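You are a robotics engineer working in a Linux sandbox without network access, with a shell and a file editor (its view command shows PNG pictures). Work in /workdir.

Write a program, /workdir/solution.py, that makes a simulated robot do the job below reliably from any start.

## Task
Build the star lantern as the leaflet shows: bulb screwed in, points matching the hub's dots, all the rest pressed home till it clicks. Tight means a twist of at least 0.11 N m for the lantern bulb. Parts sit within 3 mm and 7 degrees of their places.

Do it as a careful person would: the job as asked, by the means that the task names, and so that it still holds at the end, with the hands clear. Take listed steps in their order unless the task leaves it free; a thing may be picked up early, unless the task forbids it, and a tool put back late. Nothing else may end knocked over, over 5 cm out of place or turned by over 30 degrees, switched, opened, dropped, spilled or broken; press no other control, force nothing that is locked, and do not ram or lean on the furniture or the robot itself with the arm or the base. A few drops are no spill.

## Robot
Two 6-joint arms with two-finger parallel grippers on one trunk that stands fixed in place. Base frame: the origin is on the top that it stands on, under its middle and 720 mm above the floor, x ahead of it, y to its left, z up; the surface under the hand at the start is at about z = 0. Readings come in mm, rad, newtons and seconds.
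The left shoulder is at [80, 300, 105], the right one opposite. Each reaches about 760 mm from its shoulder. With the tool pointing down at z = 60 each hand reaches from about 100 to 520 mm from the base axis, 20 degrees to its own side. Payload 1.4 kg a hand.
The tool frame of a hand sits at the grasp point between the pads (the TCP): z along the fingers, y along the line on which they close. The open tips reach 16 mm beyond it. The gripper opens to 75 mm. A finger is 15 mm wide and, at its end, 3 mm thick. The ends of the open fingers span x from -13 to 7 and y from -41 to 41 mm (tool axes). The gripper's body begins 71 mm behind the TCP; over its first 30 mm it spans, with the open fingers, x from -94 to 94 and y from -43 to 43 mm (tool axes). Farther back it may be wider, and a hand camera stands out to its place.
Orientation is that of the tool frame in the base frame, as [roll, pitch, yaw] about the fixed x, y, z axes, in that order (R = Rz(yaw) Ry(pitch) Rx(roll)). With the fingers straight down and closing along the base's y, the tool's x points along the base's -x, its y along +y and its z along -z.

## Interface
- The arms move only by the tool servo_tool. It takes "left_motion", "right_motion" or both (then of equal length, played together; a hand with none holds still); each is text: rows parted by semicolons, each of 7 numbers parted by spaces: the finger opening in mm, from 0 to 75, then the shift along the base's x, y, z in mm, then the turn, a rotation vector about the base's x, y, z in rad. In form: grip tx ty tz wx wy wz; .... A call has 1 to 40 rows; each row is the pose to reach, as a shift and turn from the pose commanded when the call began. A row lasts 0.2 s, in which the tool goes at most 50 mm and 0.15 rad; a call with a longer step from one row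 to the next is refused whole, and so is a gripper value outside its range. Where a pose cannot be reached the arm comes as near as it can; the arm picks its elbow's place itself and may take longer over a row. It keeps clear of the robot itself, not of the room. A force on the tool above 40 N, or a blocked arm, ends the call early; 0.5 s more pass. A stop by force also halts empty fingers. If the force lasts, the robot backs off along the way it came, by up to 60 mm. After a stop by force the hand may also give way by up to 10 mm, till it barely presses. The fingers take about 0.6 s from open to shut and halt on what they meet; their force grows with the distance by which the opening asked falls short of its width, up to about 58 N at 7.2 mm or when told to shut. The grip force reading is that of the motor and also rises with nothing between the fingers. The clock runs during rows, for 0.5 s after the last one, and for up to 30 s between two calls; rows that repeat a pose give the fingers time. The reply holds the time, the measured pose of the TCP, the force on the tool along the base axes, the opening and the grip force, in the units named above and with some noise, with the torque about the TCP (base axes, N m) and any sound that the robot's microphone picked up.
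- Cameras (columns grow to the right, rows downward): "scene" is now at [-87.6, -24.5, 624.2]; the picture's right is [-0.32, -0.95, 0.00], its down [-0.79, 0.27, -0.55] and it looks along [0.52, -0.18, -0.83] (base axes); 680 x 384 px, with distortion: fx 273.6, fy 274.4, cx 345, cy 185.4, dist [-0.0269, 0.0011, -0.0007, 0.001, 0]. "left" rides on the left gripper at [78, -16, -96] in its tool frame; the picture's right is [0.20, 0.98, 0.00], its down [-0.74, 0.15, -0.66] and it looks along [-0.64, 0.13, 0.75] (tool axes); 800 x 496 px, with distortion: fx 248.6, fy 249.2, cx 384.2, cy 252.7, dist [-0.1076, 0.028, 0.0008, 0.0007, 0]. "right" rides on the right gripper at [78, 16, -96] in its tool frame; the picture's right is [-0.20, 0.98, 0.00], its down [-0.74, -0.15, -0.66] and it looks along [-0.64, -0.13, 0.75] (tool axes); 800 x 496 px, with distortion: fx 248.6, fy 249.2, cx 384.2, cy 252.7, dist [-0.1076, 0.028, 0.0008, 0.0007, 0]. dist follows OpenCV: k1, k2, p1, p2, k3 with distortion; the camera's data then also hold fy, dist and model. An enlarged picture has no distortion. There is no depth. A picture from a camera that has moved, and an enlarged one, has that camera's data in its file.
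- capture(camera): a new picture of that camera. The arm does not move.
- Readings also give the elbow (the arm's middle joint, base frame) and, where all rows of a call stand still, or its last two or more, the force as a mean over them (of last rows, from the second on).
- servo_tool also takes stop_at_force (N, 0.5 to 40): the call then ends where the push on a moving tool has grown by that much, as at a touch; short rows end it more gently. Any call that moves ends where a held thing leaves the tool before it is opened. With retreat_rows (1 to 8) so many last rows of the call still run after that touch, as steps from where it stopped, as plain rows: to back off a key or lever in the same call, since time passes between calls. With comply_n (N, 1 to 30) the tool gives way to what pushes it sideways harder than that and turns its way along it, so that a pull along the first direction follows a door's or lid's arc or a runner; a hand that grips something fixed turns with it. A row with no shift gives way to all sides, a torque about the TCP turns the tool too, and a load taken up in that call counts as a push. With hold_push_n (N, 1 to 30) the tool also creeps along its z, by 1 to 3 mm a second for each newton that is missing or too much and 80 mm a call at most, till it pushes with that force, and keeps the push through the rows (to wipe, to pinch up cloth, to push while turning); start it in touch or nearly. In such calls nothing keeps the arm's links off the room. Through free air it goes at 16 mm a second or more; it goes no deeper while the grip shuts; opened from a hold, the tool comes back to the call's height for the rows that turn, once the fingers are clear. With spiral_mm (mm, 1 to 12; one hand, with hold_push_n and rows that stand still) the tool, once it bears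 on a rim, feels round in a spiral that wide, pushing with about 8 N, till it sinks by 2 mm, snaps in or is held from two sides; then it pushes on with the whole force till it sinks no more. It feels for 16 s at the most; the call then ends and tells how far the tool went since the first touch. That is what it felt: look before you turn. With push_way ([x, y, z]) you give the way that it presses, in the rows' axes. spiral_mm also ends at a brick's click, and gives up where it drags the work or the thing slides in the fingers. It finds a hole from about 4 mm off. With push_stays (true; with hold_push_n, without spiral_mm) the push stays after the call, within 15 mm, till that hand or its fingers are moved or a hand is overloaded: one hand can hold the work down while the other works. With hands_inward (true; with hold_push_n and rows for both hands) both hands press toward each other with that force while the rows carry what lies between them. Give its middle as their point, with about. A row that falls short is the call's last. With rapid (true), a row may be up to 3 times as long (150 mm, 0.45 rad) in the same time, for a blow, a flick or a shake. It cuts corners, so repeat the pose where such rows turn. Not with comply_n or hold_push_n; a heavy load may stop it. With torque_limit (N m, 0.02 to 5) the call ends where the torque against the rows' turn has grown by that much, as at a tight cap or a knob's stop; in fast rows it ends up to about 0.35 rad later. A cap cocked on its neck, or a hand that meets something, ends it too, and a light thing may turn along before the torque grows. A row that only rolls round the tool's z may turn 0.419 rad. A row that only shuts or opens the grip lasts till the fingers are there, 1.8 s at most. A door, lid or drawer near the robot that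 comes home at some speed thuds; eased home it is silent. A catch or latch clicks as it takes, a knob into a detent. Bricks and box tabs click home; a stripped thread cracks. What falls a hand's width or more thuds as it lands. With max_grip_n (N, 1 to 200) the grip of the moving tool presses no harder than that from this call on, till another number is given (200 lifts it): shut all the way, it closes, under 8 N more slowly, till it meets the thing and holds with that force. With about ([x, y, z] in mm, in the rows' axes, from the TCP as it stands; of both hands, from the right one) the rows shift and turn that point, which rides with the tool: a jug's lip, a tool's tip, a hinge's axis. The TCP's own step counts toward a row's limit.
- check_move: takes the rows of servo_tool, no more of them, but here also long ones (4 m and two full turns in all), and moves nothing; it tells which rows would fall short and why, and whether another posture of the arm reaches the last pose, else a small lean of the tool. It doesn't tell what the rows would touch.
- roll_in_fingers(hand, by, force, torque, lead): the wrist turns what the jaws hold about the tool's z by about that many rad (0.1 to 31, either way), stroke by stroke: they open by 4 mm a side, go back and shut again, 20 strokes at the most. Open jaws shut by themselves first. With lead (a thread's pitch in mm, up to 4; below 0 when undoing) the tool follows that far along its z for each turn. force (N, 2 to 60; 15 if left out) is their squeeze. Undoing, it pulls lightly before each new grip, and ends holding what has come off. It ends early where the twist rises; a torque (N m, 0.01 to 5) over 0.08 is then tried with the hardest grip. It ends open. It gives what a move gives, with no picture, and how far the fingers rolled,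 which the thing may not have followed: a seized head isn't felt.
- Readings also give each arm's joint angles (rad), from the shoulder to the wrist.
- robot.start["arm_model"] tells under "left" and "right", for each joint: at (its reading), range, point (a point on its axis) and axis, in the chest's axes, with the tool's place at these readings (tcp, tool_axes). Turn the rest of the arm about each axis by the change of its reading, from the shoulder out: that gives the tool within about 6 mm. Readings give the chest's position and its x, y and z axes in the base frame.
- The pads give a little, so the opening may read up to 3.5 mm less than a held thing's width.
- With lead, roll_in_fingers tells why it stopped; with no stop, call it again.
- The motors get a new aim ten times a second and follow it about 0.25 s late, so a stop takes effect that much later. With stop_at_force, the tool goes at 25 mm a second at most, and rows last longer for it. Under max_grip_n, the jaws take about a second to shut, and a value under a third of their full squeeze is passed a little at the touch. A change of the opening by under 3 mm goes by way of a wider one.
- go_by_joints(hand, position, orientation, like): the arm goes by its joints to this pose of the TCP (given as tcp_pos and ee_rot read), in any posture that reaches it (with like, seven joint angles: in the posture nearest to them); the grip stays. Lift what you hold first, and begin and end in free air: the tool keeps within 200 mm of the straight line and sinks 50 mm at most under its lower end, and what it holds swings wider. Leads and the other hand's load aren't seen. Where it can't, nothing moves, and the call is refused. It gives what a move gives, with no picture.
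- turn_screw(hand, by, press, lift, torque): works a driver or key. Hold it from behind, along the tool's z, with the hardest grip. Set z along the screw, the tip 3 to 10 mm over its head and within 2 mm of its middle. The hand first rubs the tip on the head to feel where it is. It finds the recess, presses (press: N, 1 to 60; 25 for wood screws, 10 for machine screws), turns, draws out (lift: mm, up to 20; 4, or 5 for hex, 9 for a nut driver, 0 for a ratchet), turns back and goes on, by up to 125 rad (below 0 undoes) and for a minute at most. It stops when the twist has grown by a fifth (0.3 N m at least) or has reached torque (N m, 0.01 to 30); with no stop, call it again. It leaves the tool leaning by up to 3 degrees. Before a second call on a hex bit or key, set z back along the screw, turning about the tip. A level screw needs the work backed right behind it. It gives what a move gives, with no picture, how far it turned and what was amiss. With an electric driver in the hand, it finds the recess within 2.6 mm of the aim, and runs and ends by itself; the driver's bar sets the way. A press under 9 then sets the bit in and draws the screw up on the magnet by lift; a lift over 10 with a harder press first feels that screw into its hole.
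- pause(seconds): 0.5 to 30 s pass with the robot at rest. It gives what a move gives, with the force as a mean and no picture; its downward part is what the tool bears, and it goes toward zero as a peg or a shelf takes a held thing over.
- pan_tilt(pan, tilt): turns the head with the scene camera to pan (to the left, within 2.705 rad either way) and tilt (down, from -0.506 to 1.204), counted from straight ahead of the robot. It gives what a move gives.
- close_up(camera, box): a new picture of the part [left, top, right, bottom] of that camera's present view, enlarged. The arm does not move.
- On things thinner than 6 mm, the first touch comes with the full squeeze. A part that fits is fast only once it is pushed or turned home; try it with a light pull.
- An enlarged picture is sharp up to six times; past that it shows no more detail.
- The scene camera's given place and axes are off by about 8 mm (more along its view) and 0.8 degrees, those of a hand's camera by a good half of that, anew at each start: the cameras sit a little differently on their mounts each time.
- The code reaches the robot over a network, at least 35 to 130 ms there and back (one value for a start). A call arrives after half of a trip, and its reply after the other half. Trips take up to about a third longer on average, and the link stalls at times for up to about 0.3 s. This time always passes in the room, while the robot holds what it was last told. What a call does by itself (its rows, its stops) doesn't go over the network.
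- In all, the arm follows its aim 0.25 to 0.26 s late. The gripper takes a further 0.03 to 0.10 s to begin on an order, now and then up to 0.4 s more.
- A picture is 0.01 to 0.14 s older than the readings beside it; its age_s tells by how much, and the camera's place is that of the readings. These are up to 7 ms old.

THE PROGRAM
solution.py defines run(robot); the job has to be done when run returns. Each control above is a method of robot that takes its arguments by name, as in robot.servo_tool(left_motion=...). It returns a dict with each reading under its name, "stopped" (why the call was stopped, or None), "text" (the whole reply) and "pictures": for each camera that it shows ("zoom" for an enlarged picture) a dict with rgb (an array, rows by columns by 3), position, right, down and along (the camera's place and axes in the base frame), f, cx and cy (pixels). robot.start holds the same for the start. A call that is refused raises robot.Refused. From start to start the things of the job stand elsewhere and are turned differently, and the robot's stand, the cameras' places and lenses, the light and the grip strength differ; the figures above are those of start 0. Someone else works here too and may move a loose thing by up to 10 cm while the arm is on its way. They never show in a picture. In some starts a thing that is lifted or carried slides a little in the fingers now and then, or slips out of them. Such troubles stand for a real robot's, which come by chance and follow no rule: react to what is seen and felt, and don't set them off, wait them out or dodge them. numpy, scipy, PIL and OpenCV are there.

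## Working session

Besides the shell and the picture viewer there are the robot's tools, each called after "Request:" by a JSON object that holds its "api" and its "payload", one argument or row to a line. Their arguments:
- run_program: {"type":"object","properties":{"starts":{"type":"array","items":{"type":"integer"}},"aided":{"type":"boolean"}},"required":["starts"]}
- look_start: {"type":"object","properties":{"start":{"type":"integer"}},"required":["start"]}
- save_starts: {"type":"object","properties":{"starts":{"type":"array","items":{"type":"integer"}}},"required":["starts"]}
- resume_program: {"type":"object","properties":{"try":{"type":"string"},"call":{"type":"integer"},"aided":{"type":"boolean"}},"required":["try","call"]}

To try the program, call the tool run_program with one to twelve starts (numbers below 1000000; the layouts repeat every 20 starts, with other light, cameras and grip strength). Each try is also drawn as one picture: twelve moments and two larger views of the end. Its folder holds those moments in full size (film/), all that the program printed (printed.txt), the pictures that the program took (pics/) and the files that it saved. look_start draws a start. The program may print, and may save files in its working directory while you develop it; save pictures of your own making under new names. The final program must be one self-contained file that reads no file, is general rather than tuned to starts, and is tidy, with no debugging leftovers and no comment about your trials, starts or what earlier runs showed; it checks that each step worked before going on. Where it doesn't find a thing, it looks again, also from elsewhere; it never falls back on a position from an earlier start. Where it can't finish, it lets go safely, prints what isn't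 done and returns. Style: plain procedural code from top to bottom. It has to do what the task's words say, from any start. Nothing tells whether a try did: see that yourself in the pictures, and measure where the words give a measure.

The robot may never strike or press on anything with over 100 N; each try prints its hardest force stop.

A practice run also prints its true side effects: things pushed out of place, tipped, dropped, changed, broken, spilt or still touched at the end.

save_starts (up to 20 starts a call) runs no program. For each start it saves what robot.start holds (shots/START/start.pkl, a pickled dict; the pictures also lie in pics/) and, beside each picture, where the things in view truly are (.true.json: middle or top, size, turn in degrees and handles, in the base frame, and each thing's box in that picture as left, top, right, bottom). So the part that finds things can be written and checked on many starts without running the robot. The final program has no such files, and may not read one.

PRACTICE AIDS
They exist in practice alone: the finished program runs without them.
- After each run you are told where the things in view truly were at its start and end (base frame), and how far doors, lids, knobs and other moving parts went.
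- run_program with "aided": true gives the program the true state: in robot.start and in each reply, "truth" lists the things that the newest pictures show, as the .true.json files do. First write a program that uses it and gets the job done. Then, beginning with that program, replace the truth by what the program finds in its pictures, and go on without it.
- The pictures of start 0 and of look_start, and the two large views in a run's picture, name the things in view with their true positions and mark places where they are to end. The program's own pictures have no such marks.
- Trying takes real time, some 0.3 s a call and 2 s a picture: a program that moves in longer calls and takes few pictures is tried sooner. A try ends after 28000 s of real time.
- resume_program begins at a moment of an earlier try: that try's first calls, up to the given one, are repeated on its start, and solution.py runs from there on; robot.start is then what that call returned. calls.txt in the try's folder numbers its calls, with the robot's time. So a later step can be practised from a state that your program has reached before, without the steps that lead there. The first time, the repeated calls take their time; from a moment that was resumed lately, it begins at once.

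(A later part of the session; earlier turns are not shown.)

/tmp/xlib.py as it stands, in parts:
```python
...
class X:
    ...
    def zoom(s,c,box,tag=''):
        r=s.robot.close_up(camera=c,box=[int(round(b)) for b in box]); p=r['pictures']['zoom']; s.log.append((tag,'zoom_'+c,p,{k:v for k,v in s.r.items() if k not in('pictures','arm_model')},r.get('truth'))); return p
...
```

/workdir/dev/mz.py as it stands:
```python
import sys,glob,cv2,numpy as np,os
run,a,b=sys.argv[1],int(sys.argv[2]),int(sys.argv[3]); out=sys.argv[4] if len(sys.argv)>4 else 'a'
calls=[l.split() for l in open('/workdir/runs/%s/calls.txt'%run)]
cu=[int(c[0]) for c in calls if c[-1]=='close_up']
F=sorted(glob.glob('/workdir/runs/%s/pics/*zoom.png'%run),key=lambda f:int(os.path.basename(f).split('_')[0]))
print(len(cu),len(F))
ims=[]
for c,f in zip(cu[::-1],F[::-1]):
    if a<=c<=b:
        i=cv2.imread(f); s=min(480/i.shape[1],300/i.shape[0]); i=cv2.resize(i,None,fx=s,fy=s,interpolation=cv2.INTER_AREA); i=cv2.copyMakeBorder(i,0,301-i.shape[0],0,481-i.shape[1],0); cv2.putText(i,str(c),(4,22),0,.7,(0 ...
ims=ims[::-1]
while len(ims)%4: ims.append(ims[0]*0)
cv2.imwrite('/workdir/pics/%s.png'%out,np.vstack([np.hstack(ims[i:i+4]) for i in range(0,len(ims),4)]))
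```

Request:
{"api": "run_program", "payload": {
  "starts": [412,413,414,415,416,417,418,419,420,421,422,428]
}}

```text
start 412: the program ran to its end; ended at 805 s after 583 calls; force stops 0; side effects: none; picture: runs/042_start412/film.png
truly, at the start (base frame, mm): red star point middle [328.0, -41.0, 22.0], turned -81.0 degrees; yellow star point middle [457.0, -36.0, 22.0], turned 134.0 degrees; yellow star point middle [235.0, 131.0, 22.0], turned -32.0 degrees; green star point middle [406.0, 206.0, 17.0], turned 44.0 degrees; green star point middle [155.0, -130.0, 13.0], turned -132.0 degrees; lantern bulb middle [520.0, -202.0, 26.0], turned 69.0 degrees; short battery middle [283.0, -364.0, 24.0], turned 57.0 degrees; short battery middle [292.0, -619.0, 15.0], turned 151.0 degrees; locking ring middle [394.0, -631.0, 10.0], turned -57.0 degrees; lantern dome middle [72.0, -478.0, 30.0], turned -116.0 degrees; tassel middle [382.0, -404.0, 18.0], turned 83.0 degrees; tassel middle [176.0, -331.0, 9.0], turned -140.0 degrees; hanging loop middle [276.0, -530.0, 30.0], turned -90.0 degrees; lantern hub middle [377.0, -200.0, 19.0], turned -90.0 degrees; black project board middle [385.0, -200.0, 15.0], turned -90.0 degrees; small yellow t-shirt middle [656.0, -121.0, 32.0], its own corners (two of the hem, then the upper outer ends) [[577.0, -125.0, 1.0], [649.0, -117.0, 1.0], [705.0, -219.0, 1.0], [601.0, -44.0, 1.0]], the middle of its top edge [740.0, -144.0, 5.0], 21% lying open
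truly, at the end (base frame, mm): red star point middle [462.0, -200.0, 22.0], turned -90.0 degrees; yellow star point middle [407.0, -125.0, 22.0], turned -18.0 degrees; yellow star point middle [407.0, -275.0, 22.0], turned -162.0 degrees; green star point middle [320.0, -248.0, 22.0], turned 128.0 degrees; green star point middle [318.0, -155.0, 22.0], turned 56.0 degrees; locking ring middle [383.0, -200.0, 32.0], turned -118.0 degrees; lantern dome middle [383.0, -200.0, 55.0], turned 5.0 degrees; tassel middle [269.0, -287.0, 22.0], turned 126.0 degrees; tassel middle [265.0, -119.0, 22.0], turned 55.0 degrees; hanging loop middle [509.0, -200.0, 30.0], turned -91.0 degrees; lantern hub middle [377.0, -200.0, 19.0], turned -90.0 degrees; black project board middle [385.0, -200.0, 15.0], turned -90.0 degrees
The lantern is built.

start 413: the program ran to its end; ended at 835 s after 592 calls; force stops 0; side effects: none; picture: runs/042_start413/film.png
truly, at the start (base frame, mm): red star point middle [478.0, 209.0, 22.0], turned -18.0 degrees; yellow star point middle [203.0, 166.0, 18.0], turned 132.0 degrees; yellow star point middle [213.0, -19.0, 20.0], turned 106.0 degrees; green star point middle [374.0, 289.0, 20.0], turned -178.0 degrees; green star point middle [339.0, 168.0, 22.0], turned 87.0 degrees; lantern bulb middle [466.0, -111.0, 26.0], turned -113.0 degrees; short battery middle [463.0, -148.0, 24.0], turned -57.0 degrees; locking ring middle [318.0, -233.0, 19.0], turned 83.0 degrees; lantern dome middle [426.0, -362.0, 39.0], turned 17.0 degrees; tassel middle [414.0, -529.0, 9.0], turned 2.0 degrees; tassel middle [494.0, -225.0, 18.0], turned 121.0 degrees; hanging loop middle [276.0, -430.0, 30.0], turned -90.0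 degrees; lantern hub middle [377.0, -100.0, 19.0], turned -90.0 degrees; black project board middle [385.0, -100.0, 15.0], turned -90.0 degrees; star lantern leaflet middle [653.0, -410.0, 133.0], turned -90.0 degrees; small yellow t-shirt middle [656.0, -21.0, 32.0], its own corners (two of the hem, then the upper outer ends) [[577.0, -25.0, 1.0], [649.0, -17.0, 1.0], [705.0, -119.0, 1.0], [601.0, 56.0, 1.0]], the middle of its top edge [740.0, -44.0, 5.0], 21% lying open
truly, at the end (base frame, mm): red star point middle [462.0, -100.0, 22.0], turned -89.0 degrees; yellow star point middle [407.0, -25.0, 22.0], turned -18.0 degrees; yellow star point middle [407.0, -175.0, 22.0], turned -162.0 degrees; green star point middle [318.0, -55.0, 22.0], turned 56.0 degrees; green star point middle [319.0, -147.0, 22.0], turned 126.0 degrees; locking ring middle [383.0, -100.0, 32.0], turned 81.0 degrees; lantern dome middle [383.0, -100.0, 55.0], turned -132.0 degrees; tassel middle [266.0, -18.0, 22.0], turned 54.0 degrees; tassel middle [267.0, -185.0, 22.0], turned 127.0 degrees; hanging loop middle [509.0, -99.0, 30.0], turned -90.0 degrees
The lantern is built.

start 414: the program ran to its end; ended at 897 s after 665 calls; force stops 0; side effects: none; picture: runs/042_start414/film.png
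truly, at the start (base frame, mm): red star point middle [490.0, 445.0, 22.0], turned -153.0 degrees; yellow star point middle [406.0, 313.0, 22.0], turned -179.0 degrees; yellow star point middle [373.0, 550.0, 18.0], turned 179.0 degrees; green star point middle [260.0, 297.0, 22.0], turned -37.0 degrees; green star point middle [162.0, 303.0, 19.0], turned 177.0 degrees; lantern bulb middle [272.0, -184.0, 26.0], turned 11.0 degrees; short battery middle [334.0, -149.0, 24.0], turned -148.0 degrees; short battery middle [236.0, -302.0, 15.0], turned 115.0 degrees; locking ring middle [355.0, -65.0, 19.0], turned -90.0 degrees; lantern dome middle [436.0, -228.0, 39.0], turned 26.0 degrees; tassel middle [118.0, 121.0, 9.0], turned -23.0 degrees; tassel middle [109.0, -28.0, 9.0], turned -60.0 degrees; hanging loop middle [226.0, -180.0, 30.0], turned -90.0 degrees; lantern hub middle [327.0, 150.0, 19.0], turned -90.0 degrees; black project board middle [335.0, 150.0, 15.0], turned -90.0 degrees; small yellow t-shirt middle [606.0, 229.0, 32.0], its own corners (two of the hem, then the upper outer ends) [[527.0, 225.0, 1.0], [599.0, 233.0, 1.0], [655.0, 131.0, 1.0], [551.0, 306.0, 1.0]], the middle of its top edge [690.0, 206.0, 5.0], 21% lying open
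truly, at the end (base frame, mm): red star point middle [413.0, 151.0, 22.0], turned -90.0 degrees; yellow star point middle [357.0, 225.0, 22.0], turned -18.0 degrees; yellow star point middle [357.0, 75.0, 22.0], turned -162.0 degrees; green star point middle [269.0, 196.0, 22.0], turned 55.0 degrees; green star point middle [269.0, 104.0, 22.0], turned 126.0 degrees; locking ring middle [334.0, 150.0, 32.0], turned 74.0 degrees; lantern dome middle [334.0, 150.0, 55.0], turned 11.0 degrees; tassel middle [216.0, 67.0, 22.0], turned 124.0 degrees; tassel middle [216.0, 233.0, 22.0], turned 54.0 degrees; hanging loop middle [460.0, 151.0, 30.0], turned -90.0 degrees; star lantern leaflet middle [603.0, -160.0, 133.0], turned -90.0 degrees; lantern hub middle [328.0, 150.0, 19.0], turned -90.0 degrees; black project board middle [335.0, 150.0, 15.0], turned -90.0 degrees
The lantern is built.

start 415: the program ran to its end; ended at 788 s after 599 calls; force stops 0; side effects: none; picture: runs/042_start415/film.png
truly, at the start (base frame, mm): red star point middle [393.0, 290.0, 20.0], turned 2.0 degrees; yellow star point middle [514.0, 319.0, 13.0], turned 108.0 degrees; yellow star point middle [187.0, -33.0, 15.0], turned 118.0 degrees; green star point middle [194.0, 144.0, 16.0], turned 145.0 degrees; green star point middle [571.0, 177.0, 16.0], turned -3.0 degrees; lantern bulb middle [338.0, -185.0, 26.0], turned -26.0 degrees; short battery middle [505.0, -33.0, 24.0], turned 171.0 degrees; short battery middle [216.0, -242.0, 15.0], turned -107.0 degrees; locking ring middle [405.0, -315.0, 19.0], turned -90.0 degrees; lantern dome middle [499.0, -211.0, 39.0], turned 3.0 degrees; tassel middle [225.0, -202.0, 17.0], turned 91.0 degrees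; tassel middle [351.0, -524.0, 9.0], turned 29.0 degrees; hanging loop middle [276.0, -430.0, 30.0], turned -90.0 degrees; lantern hub middle [377.0, -100.0, 19.0], turned -90.0 degrees; black project board middle [385.0, -100.0, 15.0], turned -90.0 degrees; star lantern leaflet middle [653.0, -410.0, 133.0], turned -90.0 degrees
truly, at the end (base frame, mm): red star point middle [462.0, -100.0, 22.0], turned -90.0 degrees; yellow star point middle [407.0, -175.0, 22.0], turned -162.0 degrees; yellow star point middle [407.0, -25.0, 22.0], turned -18.0 degrees; green star point middle [318.0, -55.0, 22.0], turned 56.0 degrees; green star point middle [319.0, -147.0, 22.0], turned 127.0 degrees; short battery middle [383.0, -81.0, 30.0], turned 149.0 degrees; locking ring middle [383.0, -100.0, 32.0], turned -89.0 degrees; lantern dome middle [383.0, -100.0, 55.0], turned 19.0 degrees; tassel middle [265.0, -18.0, 22.0], turned 54.0 degrees; tassel middle [268.0, -185.0, 22.0], turned 126.0 degrees; hanging loop middle [509.0, -99.0, 30.0], turned -89.0 degrees
The lantern is built.

start 416: the program ran to its end; ended at 1320 s after 1022 calls; force stops 0; side effects: none; picture: runs/042_start416/film.png
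truly, at the start (base frame, mm): red star point middle [565.0, 149.0, 19.0], turned -74.0 degrees; yellow star point middle [461.0, 25.0, 22.0], turned 96.0 degrees; yellow star point middle [244.0, 173.0, 22.0], turned -31.0 degrees; green star point middle [524.0, 257.0, 22.0], turned 103.0 degrees; green star point middle [138.0, -15.0, 13.0], turned -97.0 degrees; lantern bulb middle [234.0, -173.0, 26.0], turned -14.0 degrees; short battery middle [460.0, -499.0, 6.0], turned -180.0 degrees; short battery middle [344.0, -430.0, 24.0], turned -161.0 degrees; locking ring middle [411.0, -284.0, 19.0], turned 180.0 degrees; lantern dome middle [275.0, -270.0, 39.0], turned -66.0 degrees; tassel middle [182.0, -48.0, 9.0], turned 149.0 degrees; tassel middle [404.0, -515.0, 12.0], turned -2.0 degrees; hanging loop middle [276.0, -430.0, 30.0], turned -90.0 degrees; lantern hub middle [377.0, -100.0, 19.0], turned -90.0 degrees; black project board middle [385.0, -100.0, 15.0], turned -90.0 degrees; small yellow t-shirt middle [656.0, -21.0, 32.0], its own corners (two of the hem, then the upper outer ends) [[577.0, -25.0, 1.0], [649.0, -17.0, 1.0], [705.0, -119.0, 1.0], [601.0, 56.0, 1.0]], the middle of its top edge [740.0, -44.0, 5.0], 21% lying open
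truly, at the end (base frame, mm): red star point middle [462.0, -98.0, 22.0], turned -89.0 degrees; yellow star point middle [407.0, -25.0, 22.0], turned -18.0 degrees; yellow star point middle [408.0, -175.0, 22.0], turned -162.0 degrees; green star point middle [319.0, -55.0, 22.0], turned 55.0 degrees; green star point middle [319.0, -147.0, 22.0], turned 127.0 degrees; locking ring middle [383.0, -100.0, 32.0], turned -179.0 degrees; lantern dome middle [383.0, -100.0, 55.0], turned 69.0 degrees; tassel middle [266.0, -17.0, 22.0], turned 53.0 degrees; tassel middle [268.0, -185.0, 22.0], turned 125.0 degrees; hanging loop middle [509.0, -97.0, 30.0], turned -87.0 degrees
The lantern is built.

start 417: the program ran to its end; ended at 742 s after 561 calls; force stops 0; side effects: none; picture: runs/042_start417/film.png
truly, at the start (base frame, mm): red star point middle [531.0, 190.0, 20.0], turned -156.0 degrees; yellow star point middle [384.0, 241.0, 13.0], turned -105.0 degrees; yellow star point middle [223.0, -64.0, 22.0], turned 76.0 degrees; green star point middle [210.0, 38.0, 18.0], turned 173.0 degrees; green star point middle [348.0, -38.0, 22.0], turned -134.0 degrees; lantern bulb middle [466.0, -453.0, 26.0], turned 38.0 degrees; short battery middle [493.0, -348.0, 24.0], turned 37.0 degrees; short battery middle [251.0, -418.0, 24.0], turned 2.0 degrees; locking ring middle [230.0, -253.0, 19.0], turned 54.0 degrees; lantern dome middle [444.0, -615.0, 35.0], turned 70.0 degrees; tassel middle [186.0, -478.0, 9.0], turned -173.0 degrees; tassel middle [329.0, -507.0, 18.0], turned 19.0 degrees; hanging loop middle [276.0, -530.0, 30.0], turned -90.0 degrees; lantern hub middle [377.0, -200.0, 19.0], turned -90.0 degrees; black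 project board middle [385.0, -200.0, 15.0], turned -90.0 degrees
truly, at the end (base frame, mm): red star point middle [462.0, -200.0, 22.0], turned -90.0 degrees; yellow star point middle [408.0, -275.0, 22.0], turned -162.0 degrees; yellow star point middle [408.0, -125.0, 22.0], turned -18.0 degrees; green star point middle [319.0, -247.0, 22.0], turned 127.0 degrees; green star point middle [318.0, -155.0, 22.0], turned 56.0 degrees; locking ring middle [383.0, -200.0, 32.0], turned 98.0 degrees; lantern dome middle [383.0, -200.0, 55.0], turned 113.0 degrees; tassel middle [266.0, -118.0, 22.0], turned 54.0 degrees; tassel middle [267.0, -284.0, 22.0], turned 125.0 degrees; hanging loop middle [509.0, -200.0, 30.0], turned -90.0 degrees; lantern hub middle [377.0, -200.0, 19.0], turned -90.0 degrees
The lantern is built.

start 418: the program ran to its end; ended at 925 s after 721 calls; force stops 0; side effects: none; picture: runs/042_start418/film.png
truly, at the start (base frame, mm): red star point middle [146.0, 127.0, 17.0], turned -108.0 degrees; yellow star point middle [417.0, -68.0, 22.0], turned 8.0 degrees; yellow star point middle [170.0, -193.0, 21.0], turned -78.0 degrees; green star point middle [302.0, -41.0, 22.0], turned -166.0 degrees; green star point middle [316.0, 199.0, 13.0], turned -39.0 degrees; lantern bulb middle [433.0, -381.0, 26.0], turned 5.0 degrees; short battery middle [291.0, -371.0, 24.0], turned 111.0 degrees; short battery middle [183.0, -639.0, 15.0], turned 179.0 degrees; locking ring middle [355.0, -465.0, 19.0], turned -90.0 degrees; lantern dome middle [418.0, -606.0, 39.0], turned -67.0 degrees; tassel middle [200.0, -302.0, 18.0], turned -67.0 degrees; tassel middle [134.0, -473.0, 9.0], turned -83.0 degrees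; hanging loop middle [226.0, -580.0, 30.0], turned -90.0 degrees; lantern hub middle [327.0, -250.0, 19.0], turned -90.0 degrees; black project board middle [335.0, -250.0, 15.0], turned -90.0 degrees; small yellow t-shirt middle [606.0, -171.0, 32.0], its own corners (two of the hem, then the upper outer ends) [[527.0, -175.0, 1.0], [599.0, -167.0, 1.0], [655.0, -269.0, 1.0], [551.0, -94.0, 1.0]], the middle of its top edge [690.0, -194.0, 5.0], 21% lying open
truly, at the end (base frame, mm): red star point middle [413.0, -249.0, 22.0], turned -88.0 degrees; yellow star point middle [358.0, -174.0, 22.0], turned -18.0 degrees; yellow star point middle [359.0, -325.0, 22.0], turned -162.0 degrees; green star point middle [270.0, -204.0, 22.0], turned 55.0 degrees; green star point middle [271.0, -296.0, 22.0], turned 127.0 degrees; locking ring middle [334.0, -249.0, 32.0], turned -89.0 degrees; lantern dome middle [334.0, -249.0, 55.0], turned -21.0 degrees; tassel middle [219.0, -334.0, 22.0], turned 125.0 degrees; tassel middle [217.0, -167.0, 22.0], turned 54.0 degrees; hanging loop middle [460.0, -247.0, 30.0], turned -87.0 degrees; lantern hub middle [328.0, -249.0, 19.0], turned -90.0 degrees; black project board middle [336.0, -250.0, 15.0], turned -90.0 degrees
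The lantern is built.

start 419: the program ran to its end; ended at 923 s after 653 calls; force stops 0; side effects: none; picture: runs/042_start419/film.png
truly, at the start (base frame, mm): red star point middle [480.0, 44.0, 16.0], turned -69.0 degrees; yellow star point middle [224.0, -41.0, 22.0], turned 128.0 degrees; yellow star point middle [192.0, 140.0, 22.0], turned 169.0 degrees; green star point middle [386.0, 175.0, 22.0], turned -138.0 degrees; green star point middle [374.0, -120.0, 22.0], turned 180.0 degrees; lantern bulb middle [413.0, -321.0, 26.0], turned -25.0 degrees; short battery middle [231.0, -304.0, 24.0], turned -155.0 degrees; short battery middle [406.0, -361.0, 24.0], turned 104.0 degrees; locking ring middle [313.0, -391.0, 19.0], turned 86.0 degrees; lantern dome middle [361.0, -609.0, 35.0], turned 159.0 degrees; tassel middle [97.0, -577.0, 9.0], turned 178.0 degrees; tassel middle [63.0, -513.0, 9.0], turned -77.0 degrees; hanging loop middle [176.0, -530.0, 30.0], turned -90.0 degrees; lantern hub middle [277.0, -200.0, 19.0], turned -90.0 degrees; black project board middle [285.0, -200.0, 15.0], turned -90.0 degrees; small yellow t-shirt middle [556.0, -121.0, 32.0], its own corners (two of the hem, then the upper outer ends) [[477.0, -125.0, 1.0], [549.0, -117.0, 1.0], [605.0, -219.0, 1.0], [501.0, -44.0, 1.0]], the middle of its top edge [640.0, -144.0, 5.0], 21% lying open
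truly, at the end (base frame, mm): red star point middle [362.0, -200.0, 22.0], turned -90.0 degrees; yellow star point middle [308.0, -125.0, 22.0], turned -18.0 degrees; yellow star point middle [308.0, -275.0, 22.0], turned -162.0 degrees; green star point middle [220.0, -247.0, 22.0], turned 127.0 degrees; green star point middle [220.0, -153.0, 22.0], turned 53.0 degrees; locking ring middle [283.0, -200.0, 32.0], turned 85.0 degrees; lantern dome middle [283.0, -200.0, 55.0], turned -84.0 degrees; tassel middle [168.0, -114.0, 22.0], turned 53.0 degrees; tassel middle [168.0, -284.0, 22.0], turned 125.0 degrees; hanging loop middle [409.0, -200.0, 30.0], turned -90.0 degrees; lantern hub middle [277.0, -200.0, 19.0], turned -90.0 degrees; black project board middle [285.0, -200.0, 15.0], turned -90.0 degrees; star lantern leaflet middle [555.0, -566.0, 133.0], turned -90.0 degrees
The lantern is built.

start 420: the program ran to its end; ended at 827 s after 632 calls; force stops 0; side effects: none; picture: runs/042_start420/film.png
truly, at the start (base frame, mm): red star point middle [623.0, 161.0, 13.0], turned -161.0 degrees; yellow star point middle [144.0, 110.0, 13.0], turned 43.0 degrees; yellow star point middle [451.0, 117.0, 22.0], turned 61.0 degrees; green star point middle [371.0, 329.0, 13.0], turned -138.0 degrees; green star point middle [325.0, 197.0, 22.0], turned 50.0 degrees; lantern bulb middle [436.0, -18.0, 26.0], turned 175.0 degrees; short battery middle [448.0, -325.0, 24.0], turned 150.0 degrees; short battery middle [347.0, -466.0, 24.0], turned -100.0 degrees; locking ring middle [347.0, -243.0, 19.0], turned 107.0 degrees; lantern dome middle [157.0, -464.0, 30.0], turned 166.0 degrees; tassel middle [179.0, -253.0, 9.0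], turned 22.0 degrees; tassel middle [263.0, -297.0, 18.0], turned 13.0 degrees; hanging loop middle [276.0, -430.0, 30.0], turned -90.0 degrees; lantern hub middle [377.0, -100.0, 19.0], turned -90.0 degrees; black project board middle [385.0, -100.0, 15.0], turned -90.0 degrees; star lantern leaflet middle [653.0, -410.0, 133.0], turned -90.0 degrees
truly, at the end (base frame, mm): red star point middle [462.0, -99.0, 22.0], turned -88.0 degrees; yellow star point middle [407.0, -25.0, 22.0], turned -17.0 degrees; yellow star point middle [408.0, -175.0, 22.0], turned -162.0 degrees; green star point middle [319.0, -147.0, 22.0], turned 126.0 degrees; green star point middle [318.0, -55.0, 22.0], turned 55.0 degrees; lantern bulb middle [383.0, -100.0, 34.0], turned 28.0 degrees; locking ring middle [383.0, -100.0, 32.0], turned 107.0 degrees; lantern dome middle [383.0, -100.0, 55.0], turned -58.0 degrees; tassel middle [266.0, -18.0, 22.0], turned 53.0 degrees; tassel middle [267.0, -184.0, 22.0], turned 126.0 degrees; hanging loop middle [509.0, -98.0, 30.0], turned -89.0 degrees
The lantern is built.

start 421: the program ran to its end; ended at 969 s after 699 calls; force stops 0; side effects: none; picture: runs/042_start421/film.png
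truly, at the start (base frame, mm): red star point middle [177.0, -148.0, 13.0], turned 89.0 degrees; yellow star point middle [481.0, 27.0, 22.0], turned 26.0 degrees; yellow star point middle [322.0, 155.0, 22.0], turned -70.0 degrees; green star point middle [521.0, 226.0, 13.0], turned -170.0 degrees; green star point middle [346.0, -55.0, 22.0], turned 111.0 degrees; lantern bulb middle [174.0, -371.0, 17.0], turned 81.0 degrees; short battery middle [534.0, -451.0, 24.0], turned 40.0 degrees; short battery middle [510.0, -484.0, 24.0], turned -13.0 degrees; locking ring middle [438.0, -350.0, 19.0], turned -49.0 degrees; lantern dome middle [452.0, -595.0, 37.0], turned -121.0 degrees; tassel middle [197.0, -233.0, 9.0], turned -148.0 degrees; tassel middle [265.0, -234.0, 18.0], turned -15.0 degrees; hanging loop middle [276.0, -530.0, 30.0], turned -90.0 degrees; lantern hub middle [377.0, -200.0, 19.0], turned -90.0 degrees; black project board middle [385.0, -200.0, 15.0], turned -90.0 degrees
truly, at the end (base frame, mm): red star point middle [462.0, -198.0, 22.0], turned -88.0 degrees; yellow star point middle [407.0, -275.0, 22.0], turned -163.0 degrees; yellow star point middle [408.0, -124.0, 22.0], turned -18.0 degrees; green star point middle [320.0, -247.0, 22.0], turned 127.0 degrees; green star point middle [319.0, -154.0, 22.0], turned 55.0 degrees; locking ring middle [383.0, -200.0, 32.0], turned -3.0 degrees; lantern dome middle [383.0, -200.0, 55.0], turned -91.0 degrees; tassel middle [268.0, -285.0, 22.0], turned 126.0 degrees; tassel middle [266.0, -117.0, 22.0], turned 55.0 degrees; hanging loop middle [509.0, -197.0, 30.0], turned -89.0 degrees; lantern hub middle [377.0, -200.0, 19.0], turned -89.0 degrees
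The lantern is built.

start 422: the program ran to its end; ended at 799 s after 562 calls; force stops 0; side effects: none; picture: runs/042_start422/film.png
truly, at the start (base frame, mm): red star point middle [300.0, 347.0, 22.0], turned 154.0 degrees; yellow star point middle [282.0, 523.0, 22.0], turned 103.0 degrees; yellow star point middle [205.0, 252.0, 22.0], turned -92.0 degrees; green star point middle [404.0, 552.0, 17.0], turned -76.0 degrees; green star point middle [124.0, 140.0, 13.0], turned -35.0 degrees; lantern bulb middle [451.0, 224.0, 26.0], turned 91.0 degrees; short battery middle [390.0, -13.0, 24.0], turned -36.0 degrees; short battery middle [451.0, 112.0, 24.0], turned -131.0 degrees; locking ring middle [364.0, -118.0, 19.0], turned 92.0 degrees; lantern dome middle [415.0, -252.0, 36.0], turned 156.0 degrees; tassel middle [310.0, -43.0, 18.0], turned 90.0 degrees; tassel middle [136.0, -218.0, 9.0], turned -62.0 degrees; hanging loop middle [226.0, -180.0, 30.0], turned -90.0 degrees; lantern hub middle [327.0, 150.0, 19.0], turned -90.0 degrees; black project board middle [335.0, 150.0, 15.0], turned -90.0 degrees; small yellow t-shirt middle [606.0, 229.0, 32.0], its own corners (two of the hem, then the upper outer ends) [[527.0, 225.0, 1.0], [599.0, 233.0, 1.0], [655.0, 131.0, 1.0], [551.0, 306.0, 1.0]], the middle of its top edge [690.0, 206.0, 5.0], 21% lying open
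truly, at the end (base frame, mm): red star point middle [413.0, 150.0, 22.0], turned -89.0 degrees; yellow star point middle [357.0, 225.0, 22.0], turned -18.0 degrees; yellow star point middle [357.0, 75.0, 22.0], turned -162.0 degrees; green star point middle [269.0, 103.0, 22.0], turned 125.0 degrees; green star point middle [269.0, 195.0, 22.0], turned 55.0 degrees; lantern bulb middle [333.0, 149.0, 34.0], turned 15.0 degrees; short battery middle [333.0, 168.0, 30.0], turned -7.0 degrees; short battery middle [334.0, 131.0, 30.0], turned -95.0 degrees; locking ring middle [333.0, 149.0, 32.0], turned 77.0 degrees; lantern dome middle [333.0, 149.0, 55.0], turned -54.0 degrees; tassel middle [217.0, 233.0, 22.0], turned 54.0 degrees; tassel middle [217.0, 66.0, 22.0], turned 126.0 degrees; hanging loop middle [459.0, 151.0, 30.0], turned -90.0 degrees; star lantern leaflet middle [609.0, -164.0, 133.0], turned -90.0 degrees; lantern hub middle [328.0, 149.0, 19.0], turned -90.0 degrees; black project board middle [335.0, 150.0, 15.0], turned -90.0 degrees
The lantern is built.

start 428: the program ran to its end; ended at 761 s after 569 calls; force stops 0; side effects: none; picture: runs/042_start428/film.png
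truly, at the start (base frame, mm): red star point middle [415.0, -77.0, 22.0], turned 9.0 degrees; yellow star point middle [422.0, 161.0, 22.0], turned 26.0 degrees; yellow star point middle [131.0, -107.0, 22.0], turned -135.0 degrees; green star point middle [225.0, 172.0, 22.0], turned 169.0 degrees; green star point middle [114.0, 27.0, 20.0], turned -119.0 degrees; lantern bulb middle [295.0, -623.0, 17.0], turned -131.0 degrees; short battery middle [266.0, -343.0, 24.0], turned 159.0 degrees; locking ring middle [321.0, -445.0, 19.0], turned 81.0 degrees; lantern dome middle [179.0, -600.0, 36.0], turned 88.0 degrees; tassel middle [123.0, -447.0, 18.0], turned -27.0 degrees; tassel middle [177.0, -344.0, 18.0], turned 130.0 degrees; hanging loop middle [176.0, -530.0, 30.0], turned -90.0 degrees; lantern hub middle [277.0, -200.0, 19.0], turned -90.0 degrees; black project board middle [285.0, -200.0, 15.0], turned -90.0 degrees; small yellow t-shirt middle [556.0, -121.0, 32.0], its own corners (two of the hem, then the upper outer ends) [[477.0, -125.0, 1.0], [549.0, -117.0, 1.0], [605.0, -219.0, 1.0], [501.0, -44.0, 1.0]], the middle of its top edge [640.0, -144.0, 5.0], 21% lying open; star lantern leaflet middle [553.0, -510.0, 133.0], turned -90.0 degrees
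truly, at the end (base frame, mm): red star point middle [362.0, -199.0, 22.0], turned -89.0 degrees; yellow star point middle [307.0, -275.0, 22.0], turned -162.0 degrees; yellow star point middle [307.0, -125.0, 22.0], turned -18.0 degrees; green star point middle [219.0, -247.0, 22.0], turned 126.0 degrees; green star point middle [218.0, -155.0, 22.0], turned 55.0 degrees; locking ring middle [283.0, -201.0, 32.0], turned 81.0 degrees; lantern dome middle [283.0, -201.0, 55.0], turned -153.0 degrees; tassel middle [166.0, -118.0, 22.0], turned 54.0 degrees; tassel middle [167.0, -284.0, 22.0], turned 126.0 degrees; hanging loop middle [409.0, -198.0, 30.0], turned -89.0 degrees; lantern hub middle [277.0, -201.0, 19.0], turned -90.0 degrees; black project board middle [285.0, -200.0, 15.0], turned -90.0 degrees; star lantern leaflet middle [553.0, -510.0, 133.0], turned -90.0 degrees
The lantern is built.
```

```bash
cd /workdir; cmp solution.py runs/042_start416/solution.py && cmp solution.py dev/final_B.py && echo same; python3 -m py_compile solution.py && echo compiles; grep -n "^ *#" solution.py | cut -c1-150 | head -40; for d in runs/042_*; do echo "$d pan_tilt after call 100: $(awk '$1>100 && $4=="pan_tilt" {printf "%s ", $1}' $d/calls.txt)"; done; python3 - <<'EOF'
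import glob,cv2,numpy as np,os
run='042_start416'
calls=[l.split() for l in open('/workdir/runs/%s/calls.txt'%run)]
cu=[int(c[0]) for c in calls if c[-1]=='close_up']
F=sorted(glob.glob('/workdir/runs/%s/pics/*zoom.png'%run),key=lambda f:int(os.path.basename(f).split('_')[0]))
ims=[]
for c,f in list(zip(cu,F))[40::3]:
    i=cv2.imread(f); i=cv2.resize(i,(190,120),interpolation=cv2.INTER_AREA); cv2.putText(i,str(c),(2,14),0,.5,(0,255,255),1); ims.append(i)
while len(ims)%10: ims.append(ims[0]*0)
cv2.imwrite('/workdir/pics/a.png',np.vstack([np.hstack(ims[i:i+10]) for i in range(0,len(ims),10)]))
EOF
```

```text
same
compiles
14:# ---------------------------------------------------------------- frames (4 x 4, mm and rad)
84:# ---------------------------------------------------------------- meshes
148:# ---------------------------------------------------------------- the kit
149:# The hub's frame lies under its middle on the board, x toward the red side. A point's frame lies under the middle of
150:# its broad end, x toward its tip. A tassel's and the loop's lie under the square hole, x away from the star.
260:# For fitting edges; those of the bulb's glass are often in deep shade.
271:# The leaflet's steps in their order, each with its seat in the hub's frame.
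305:# ---------------------------------------------------------------- pictures
494:# ---------------------------------------------------------------- the arms
551:# ---------------------------------------------------------------- calibration
552:# One vector holds what differs from the readings: for each arm its joints' offsets, their sag under weight and its
553:# camera's seat; the scene camera's seat; and the hub's x, y and yaw. Every sight of the hub refines it.
619:# ---------------------------------------------------------------- moving
742:# ---------------------------------------------------------------- looking
802:# ---------------------------------------------------------------- finding things
1049:# ---------------------------------------------------------------- grasps
1109:# Pushes with shut fingers, for a point that lies where it can't be gripped: the face (x into it), the length of the push,
1110:# and how the point is likely to move. Those near the tip swing it round its broad end.
1118:# ---------------------------------------------------------------- room to move
1429:# ---------------------------------------------------------------- going places
1493:# ---------------------------------------------------------------- calibrating and searching
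1596:# ---------------------------------------------------------------- taking a part and putting it down
1808:# ---------------------------------------------------------------- mounting a part
1809:# While a hand works at the star, job["star"] is the star's pose as that hand's camera last saw it.
1811:# For each kind: how far above its seat it first meets the star, the radius of its joint (below 0 where the part has the
1812:# hole), the tilt with which it is felt in, and the bearings along which it may slide.
2277:# ---------------------------------------------------------------- the job
runs/042_start412 pan_tilt after call 100: 
runs/042_start413 pan_tilt after call 100: 
runs/042_start414 pan_tilt after call 100: 
runs/042_start415 pan_tilt after call 100: 
runs/042_start416 pan_tilt after call 100: 
runs/042_start417 pan_tilt after call 100: 
runs/042_start418 pan_tilt after call 100: 
runs/042_start419 pan_tilt after call 100: 
runs/042_start420 pan_tilt after call 100: 
runs/042_start421 pan_tilt after call 100: 267 269 271 273 394 396 
runs/042_start422 pan_tilt after call 100: 
runs/042_start428 pan_tilt after call 100: 
```

View /workdir/pics/a.png

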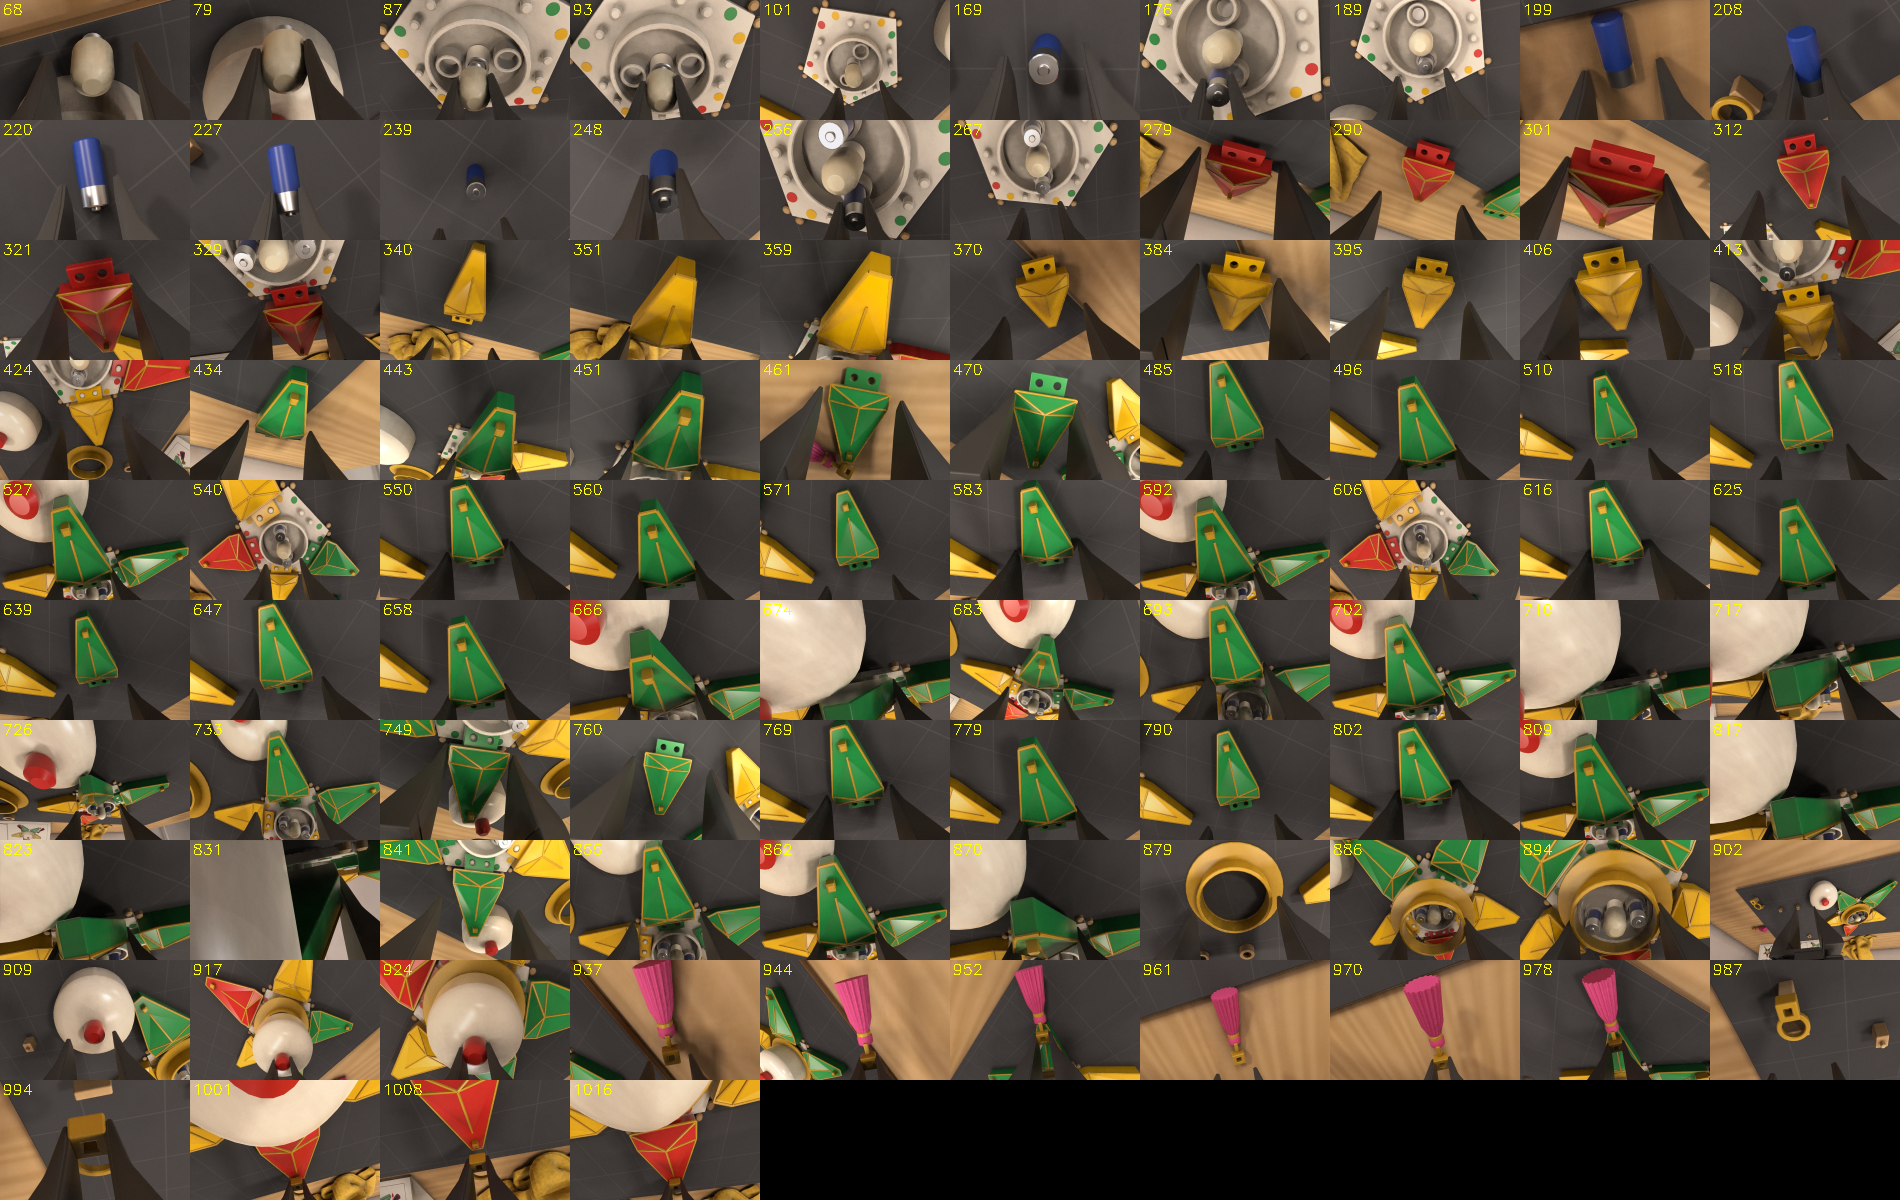

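View /workdir/runs/042_start416/film.png

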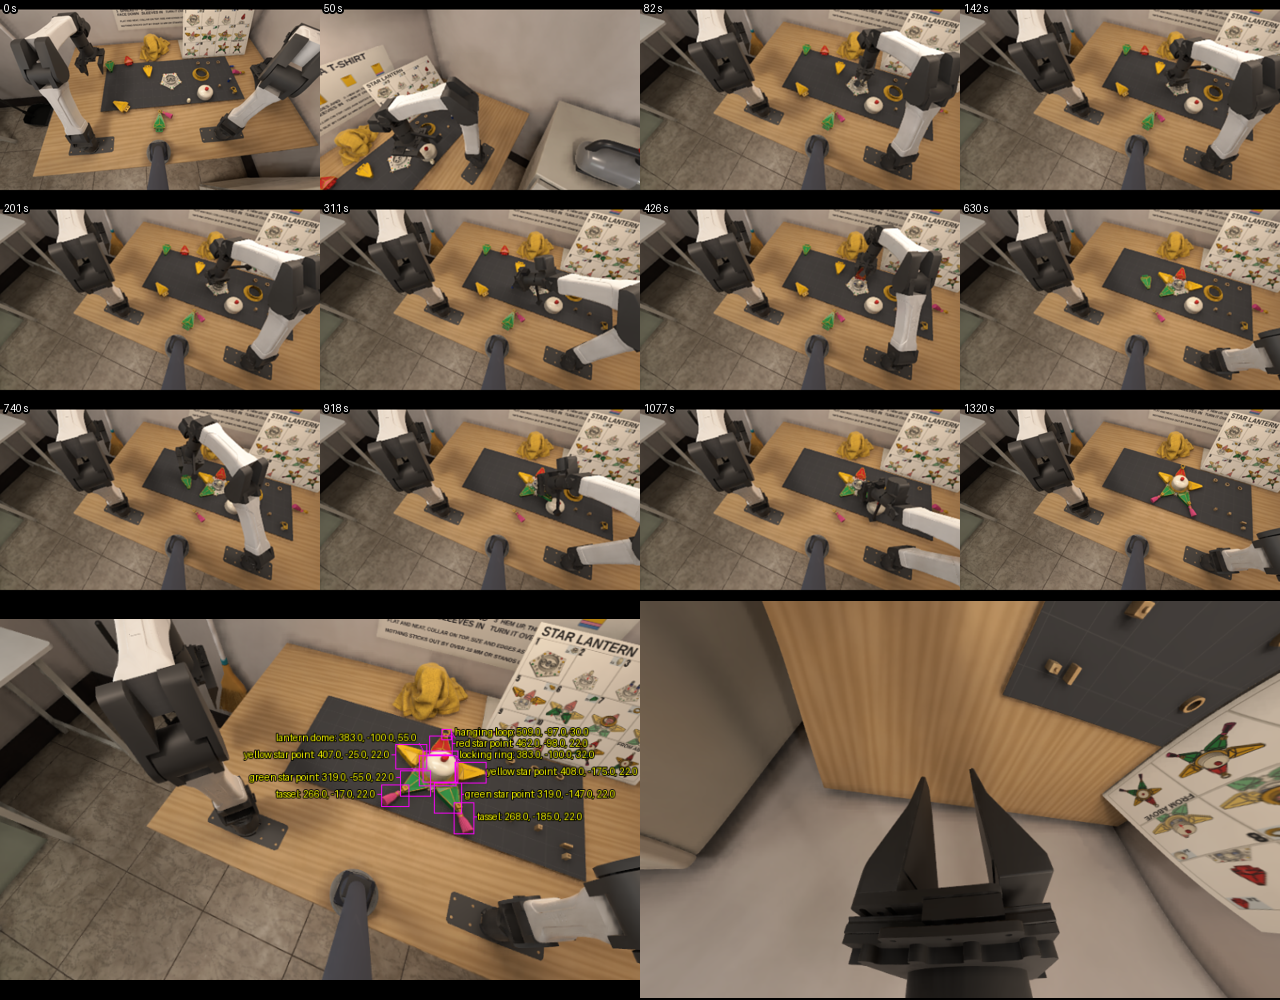

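```bash
cd /workdir; python3 dev/mz.py 042_start421 246 280 a; python3 dev/mz.py 042_start421 374 402 b; python3 -c "
import cv2,numpy as np
a=np.vstack([cv2.imread('/workdir/pics/a.png'),cv2.imread('/workdir/pics/b.png')]); cv2.imwrite('/workdir/pics/a.png',cv2.resize(a,None,fx=.7,fy=.7,interpolation=cv2.INTER_AREA))"
```

```text
234 234
234 234
```

View /workdir/pics/a.png

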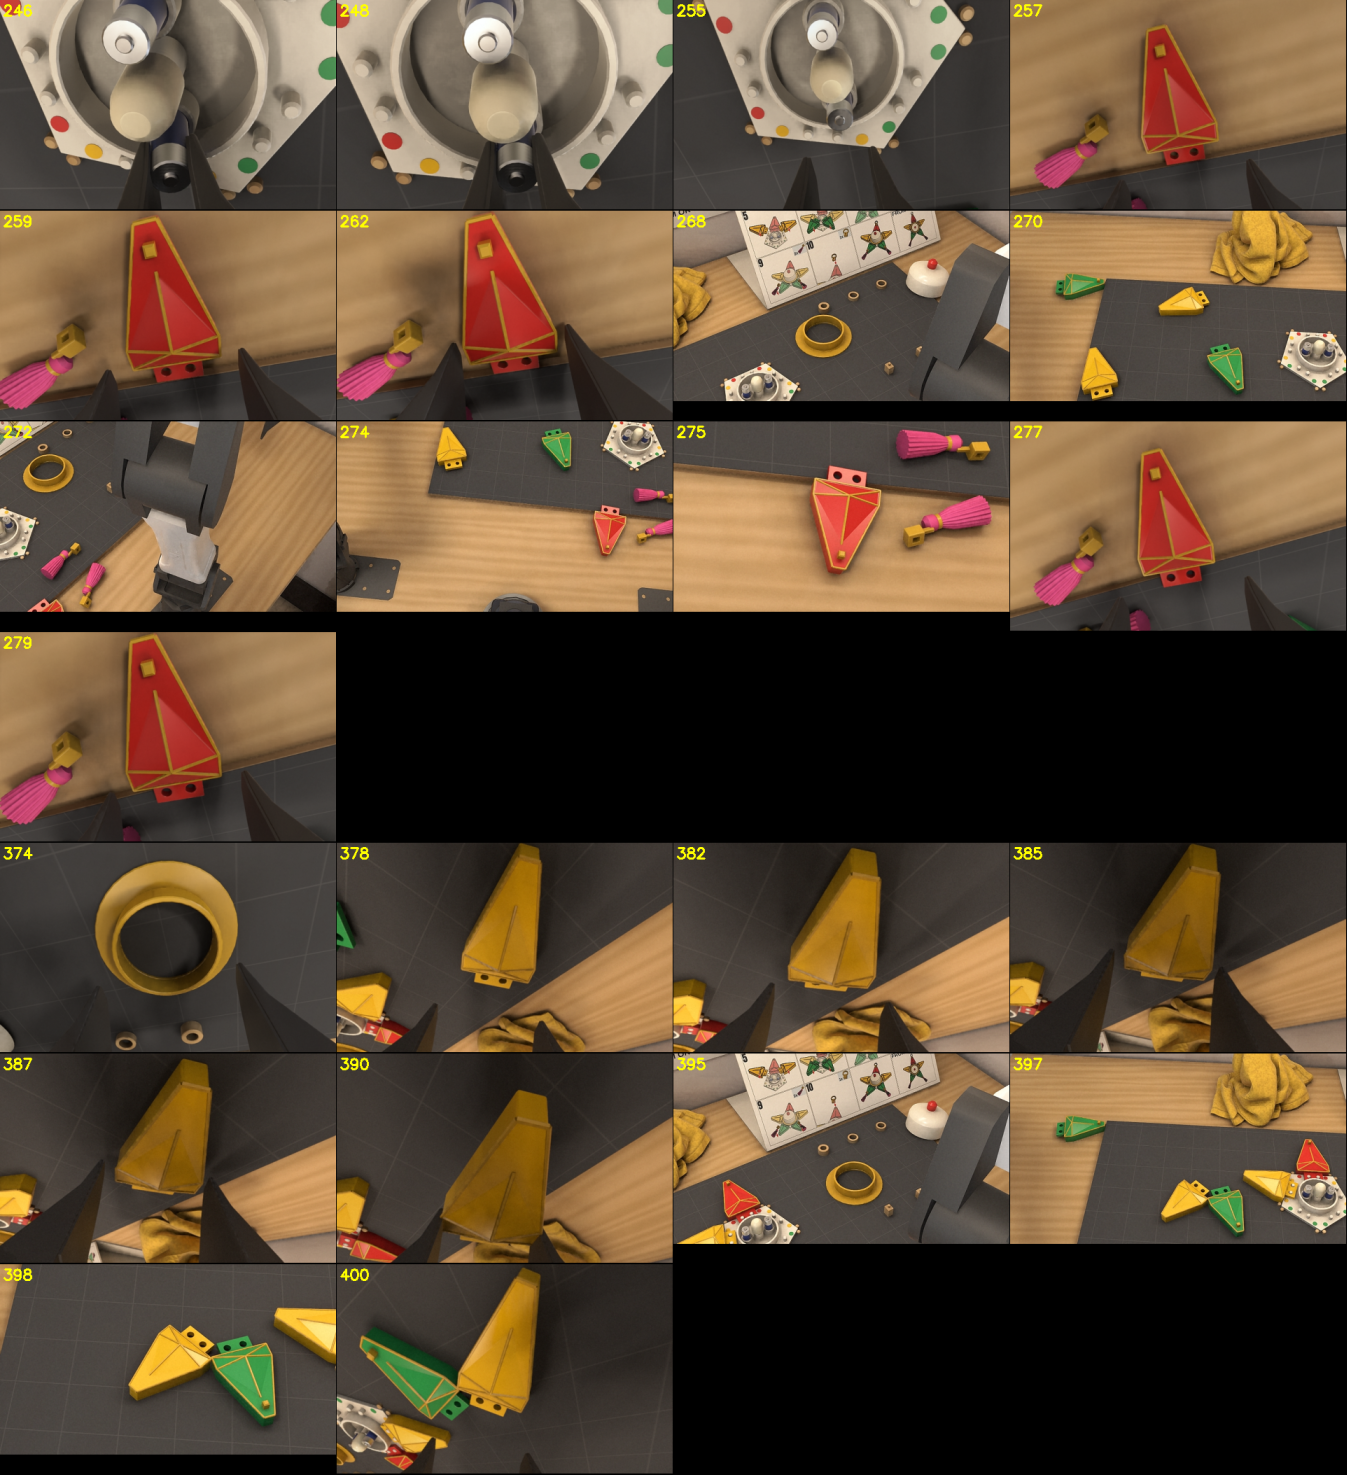

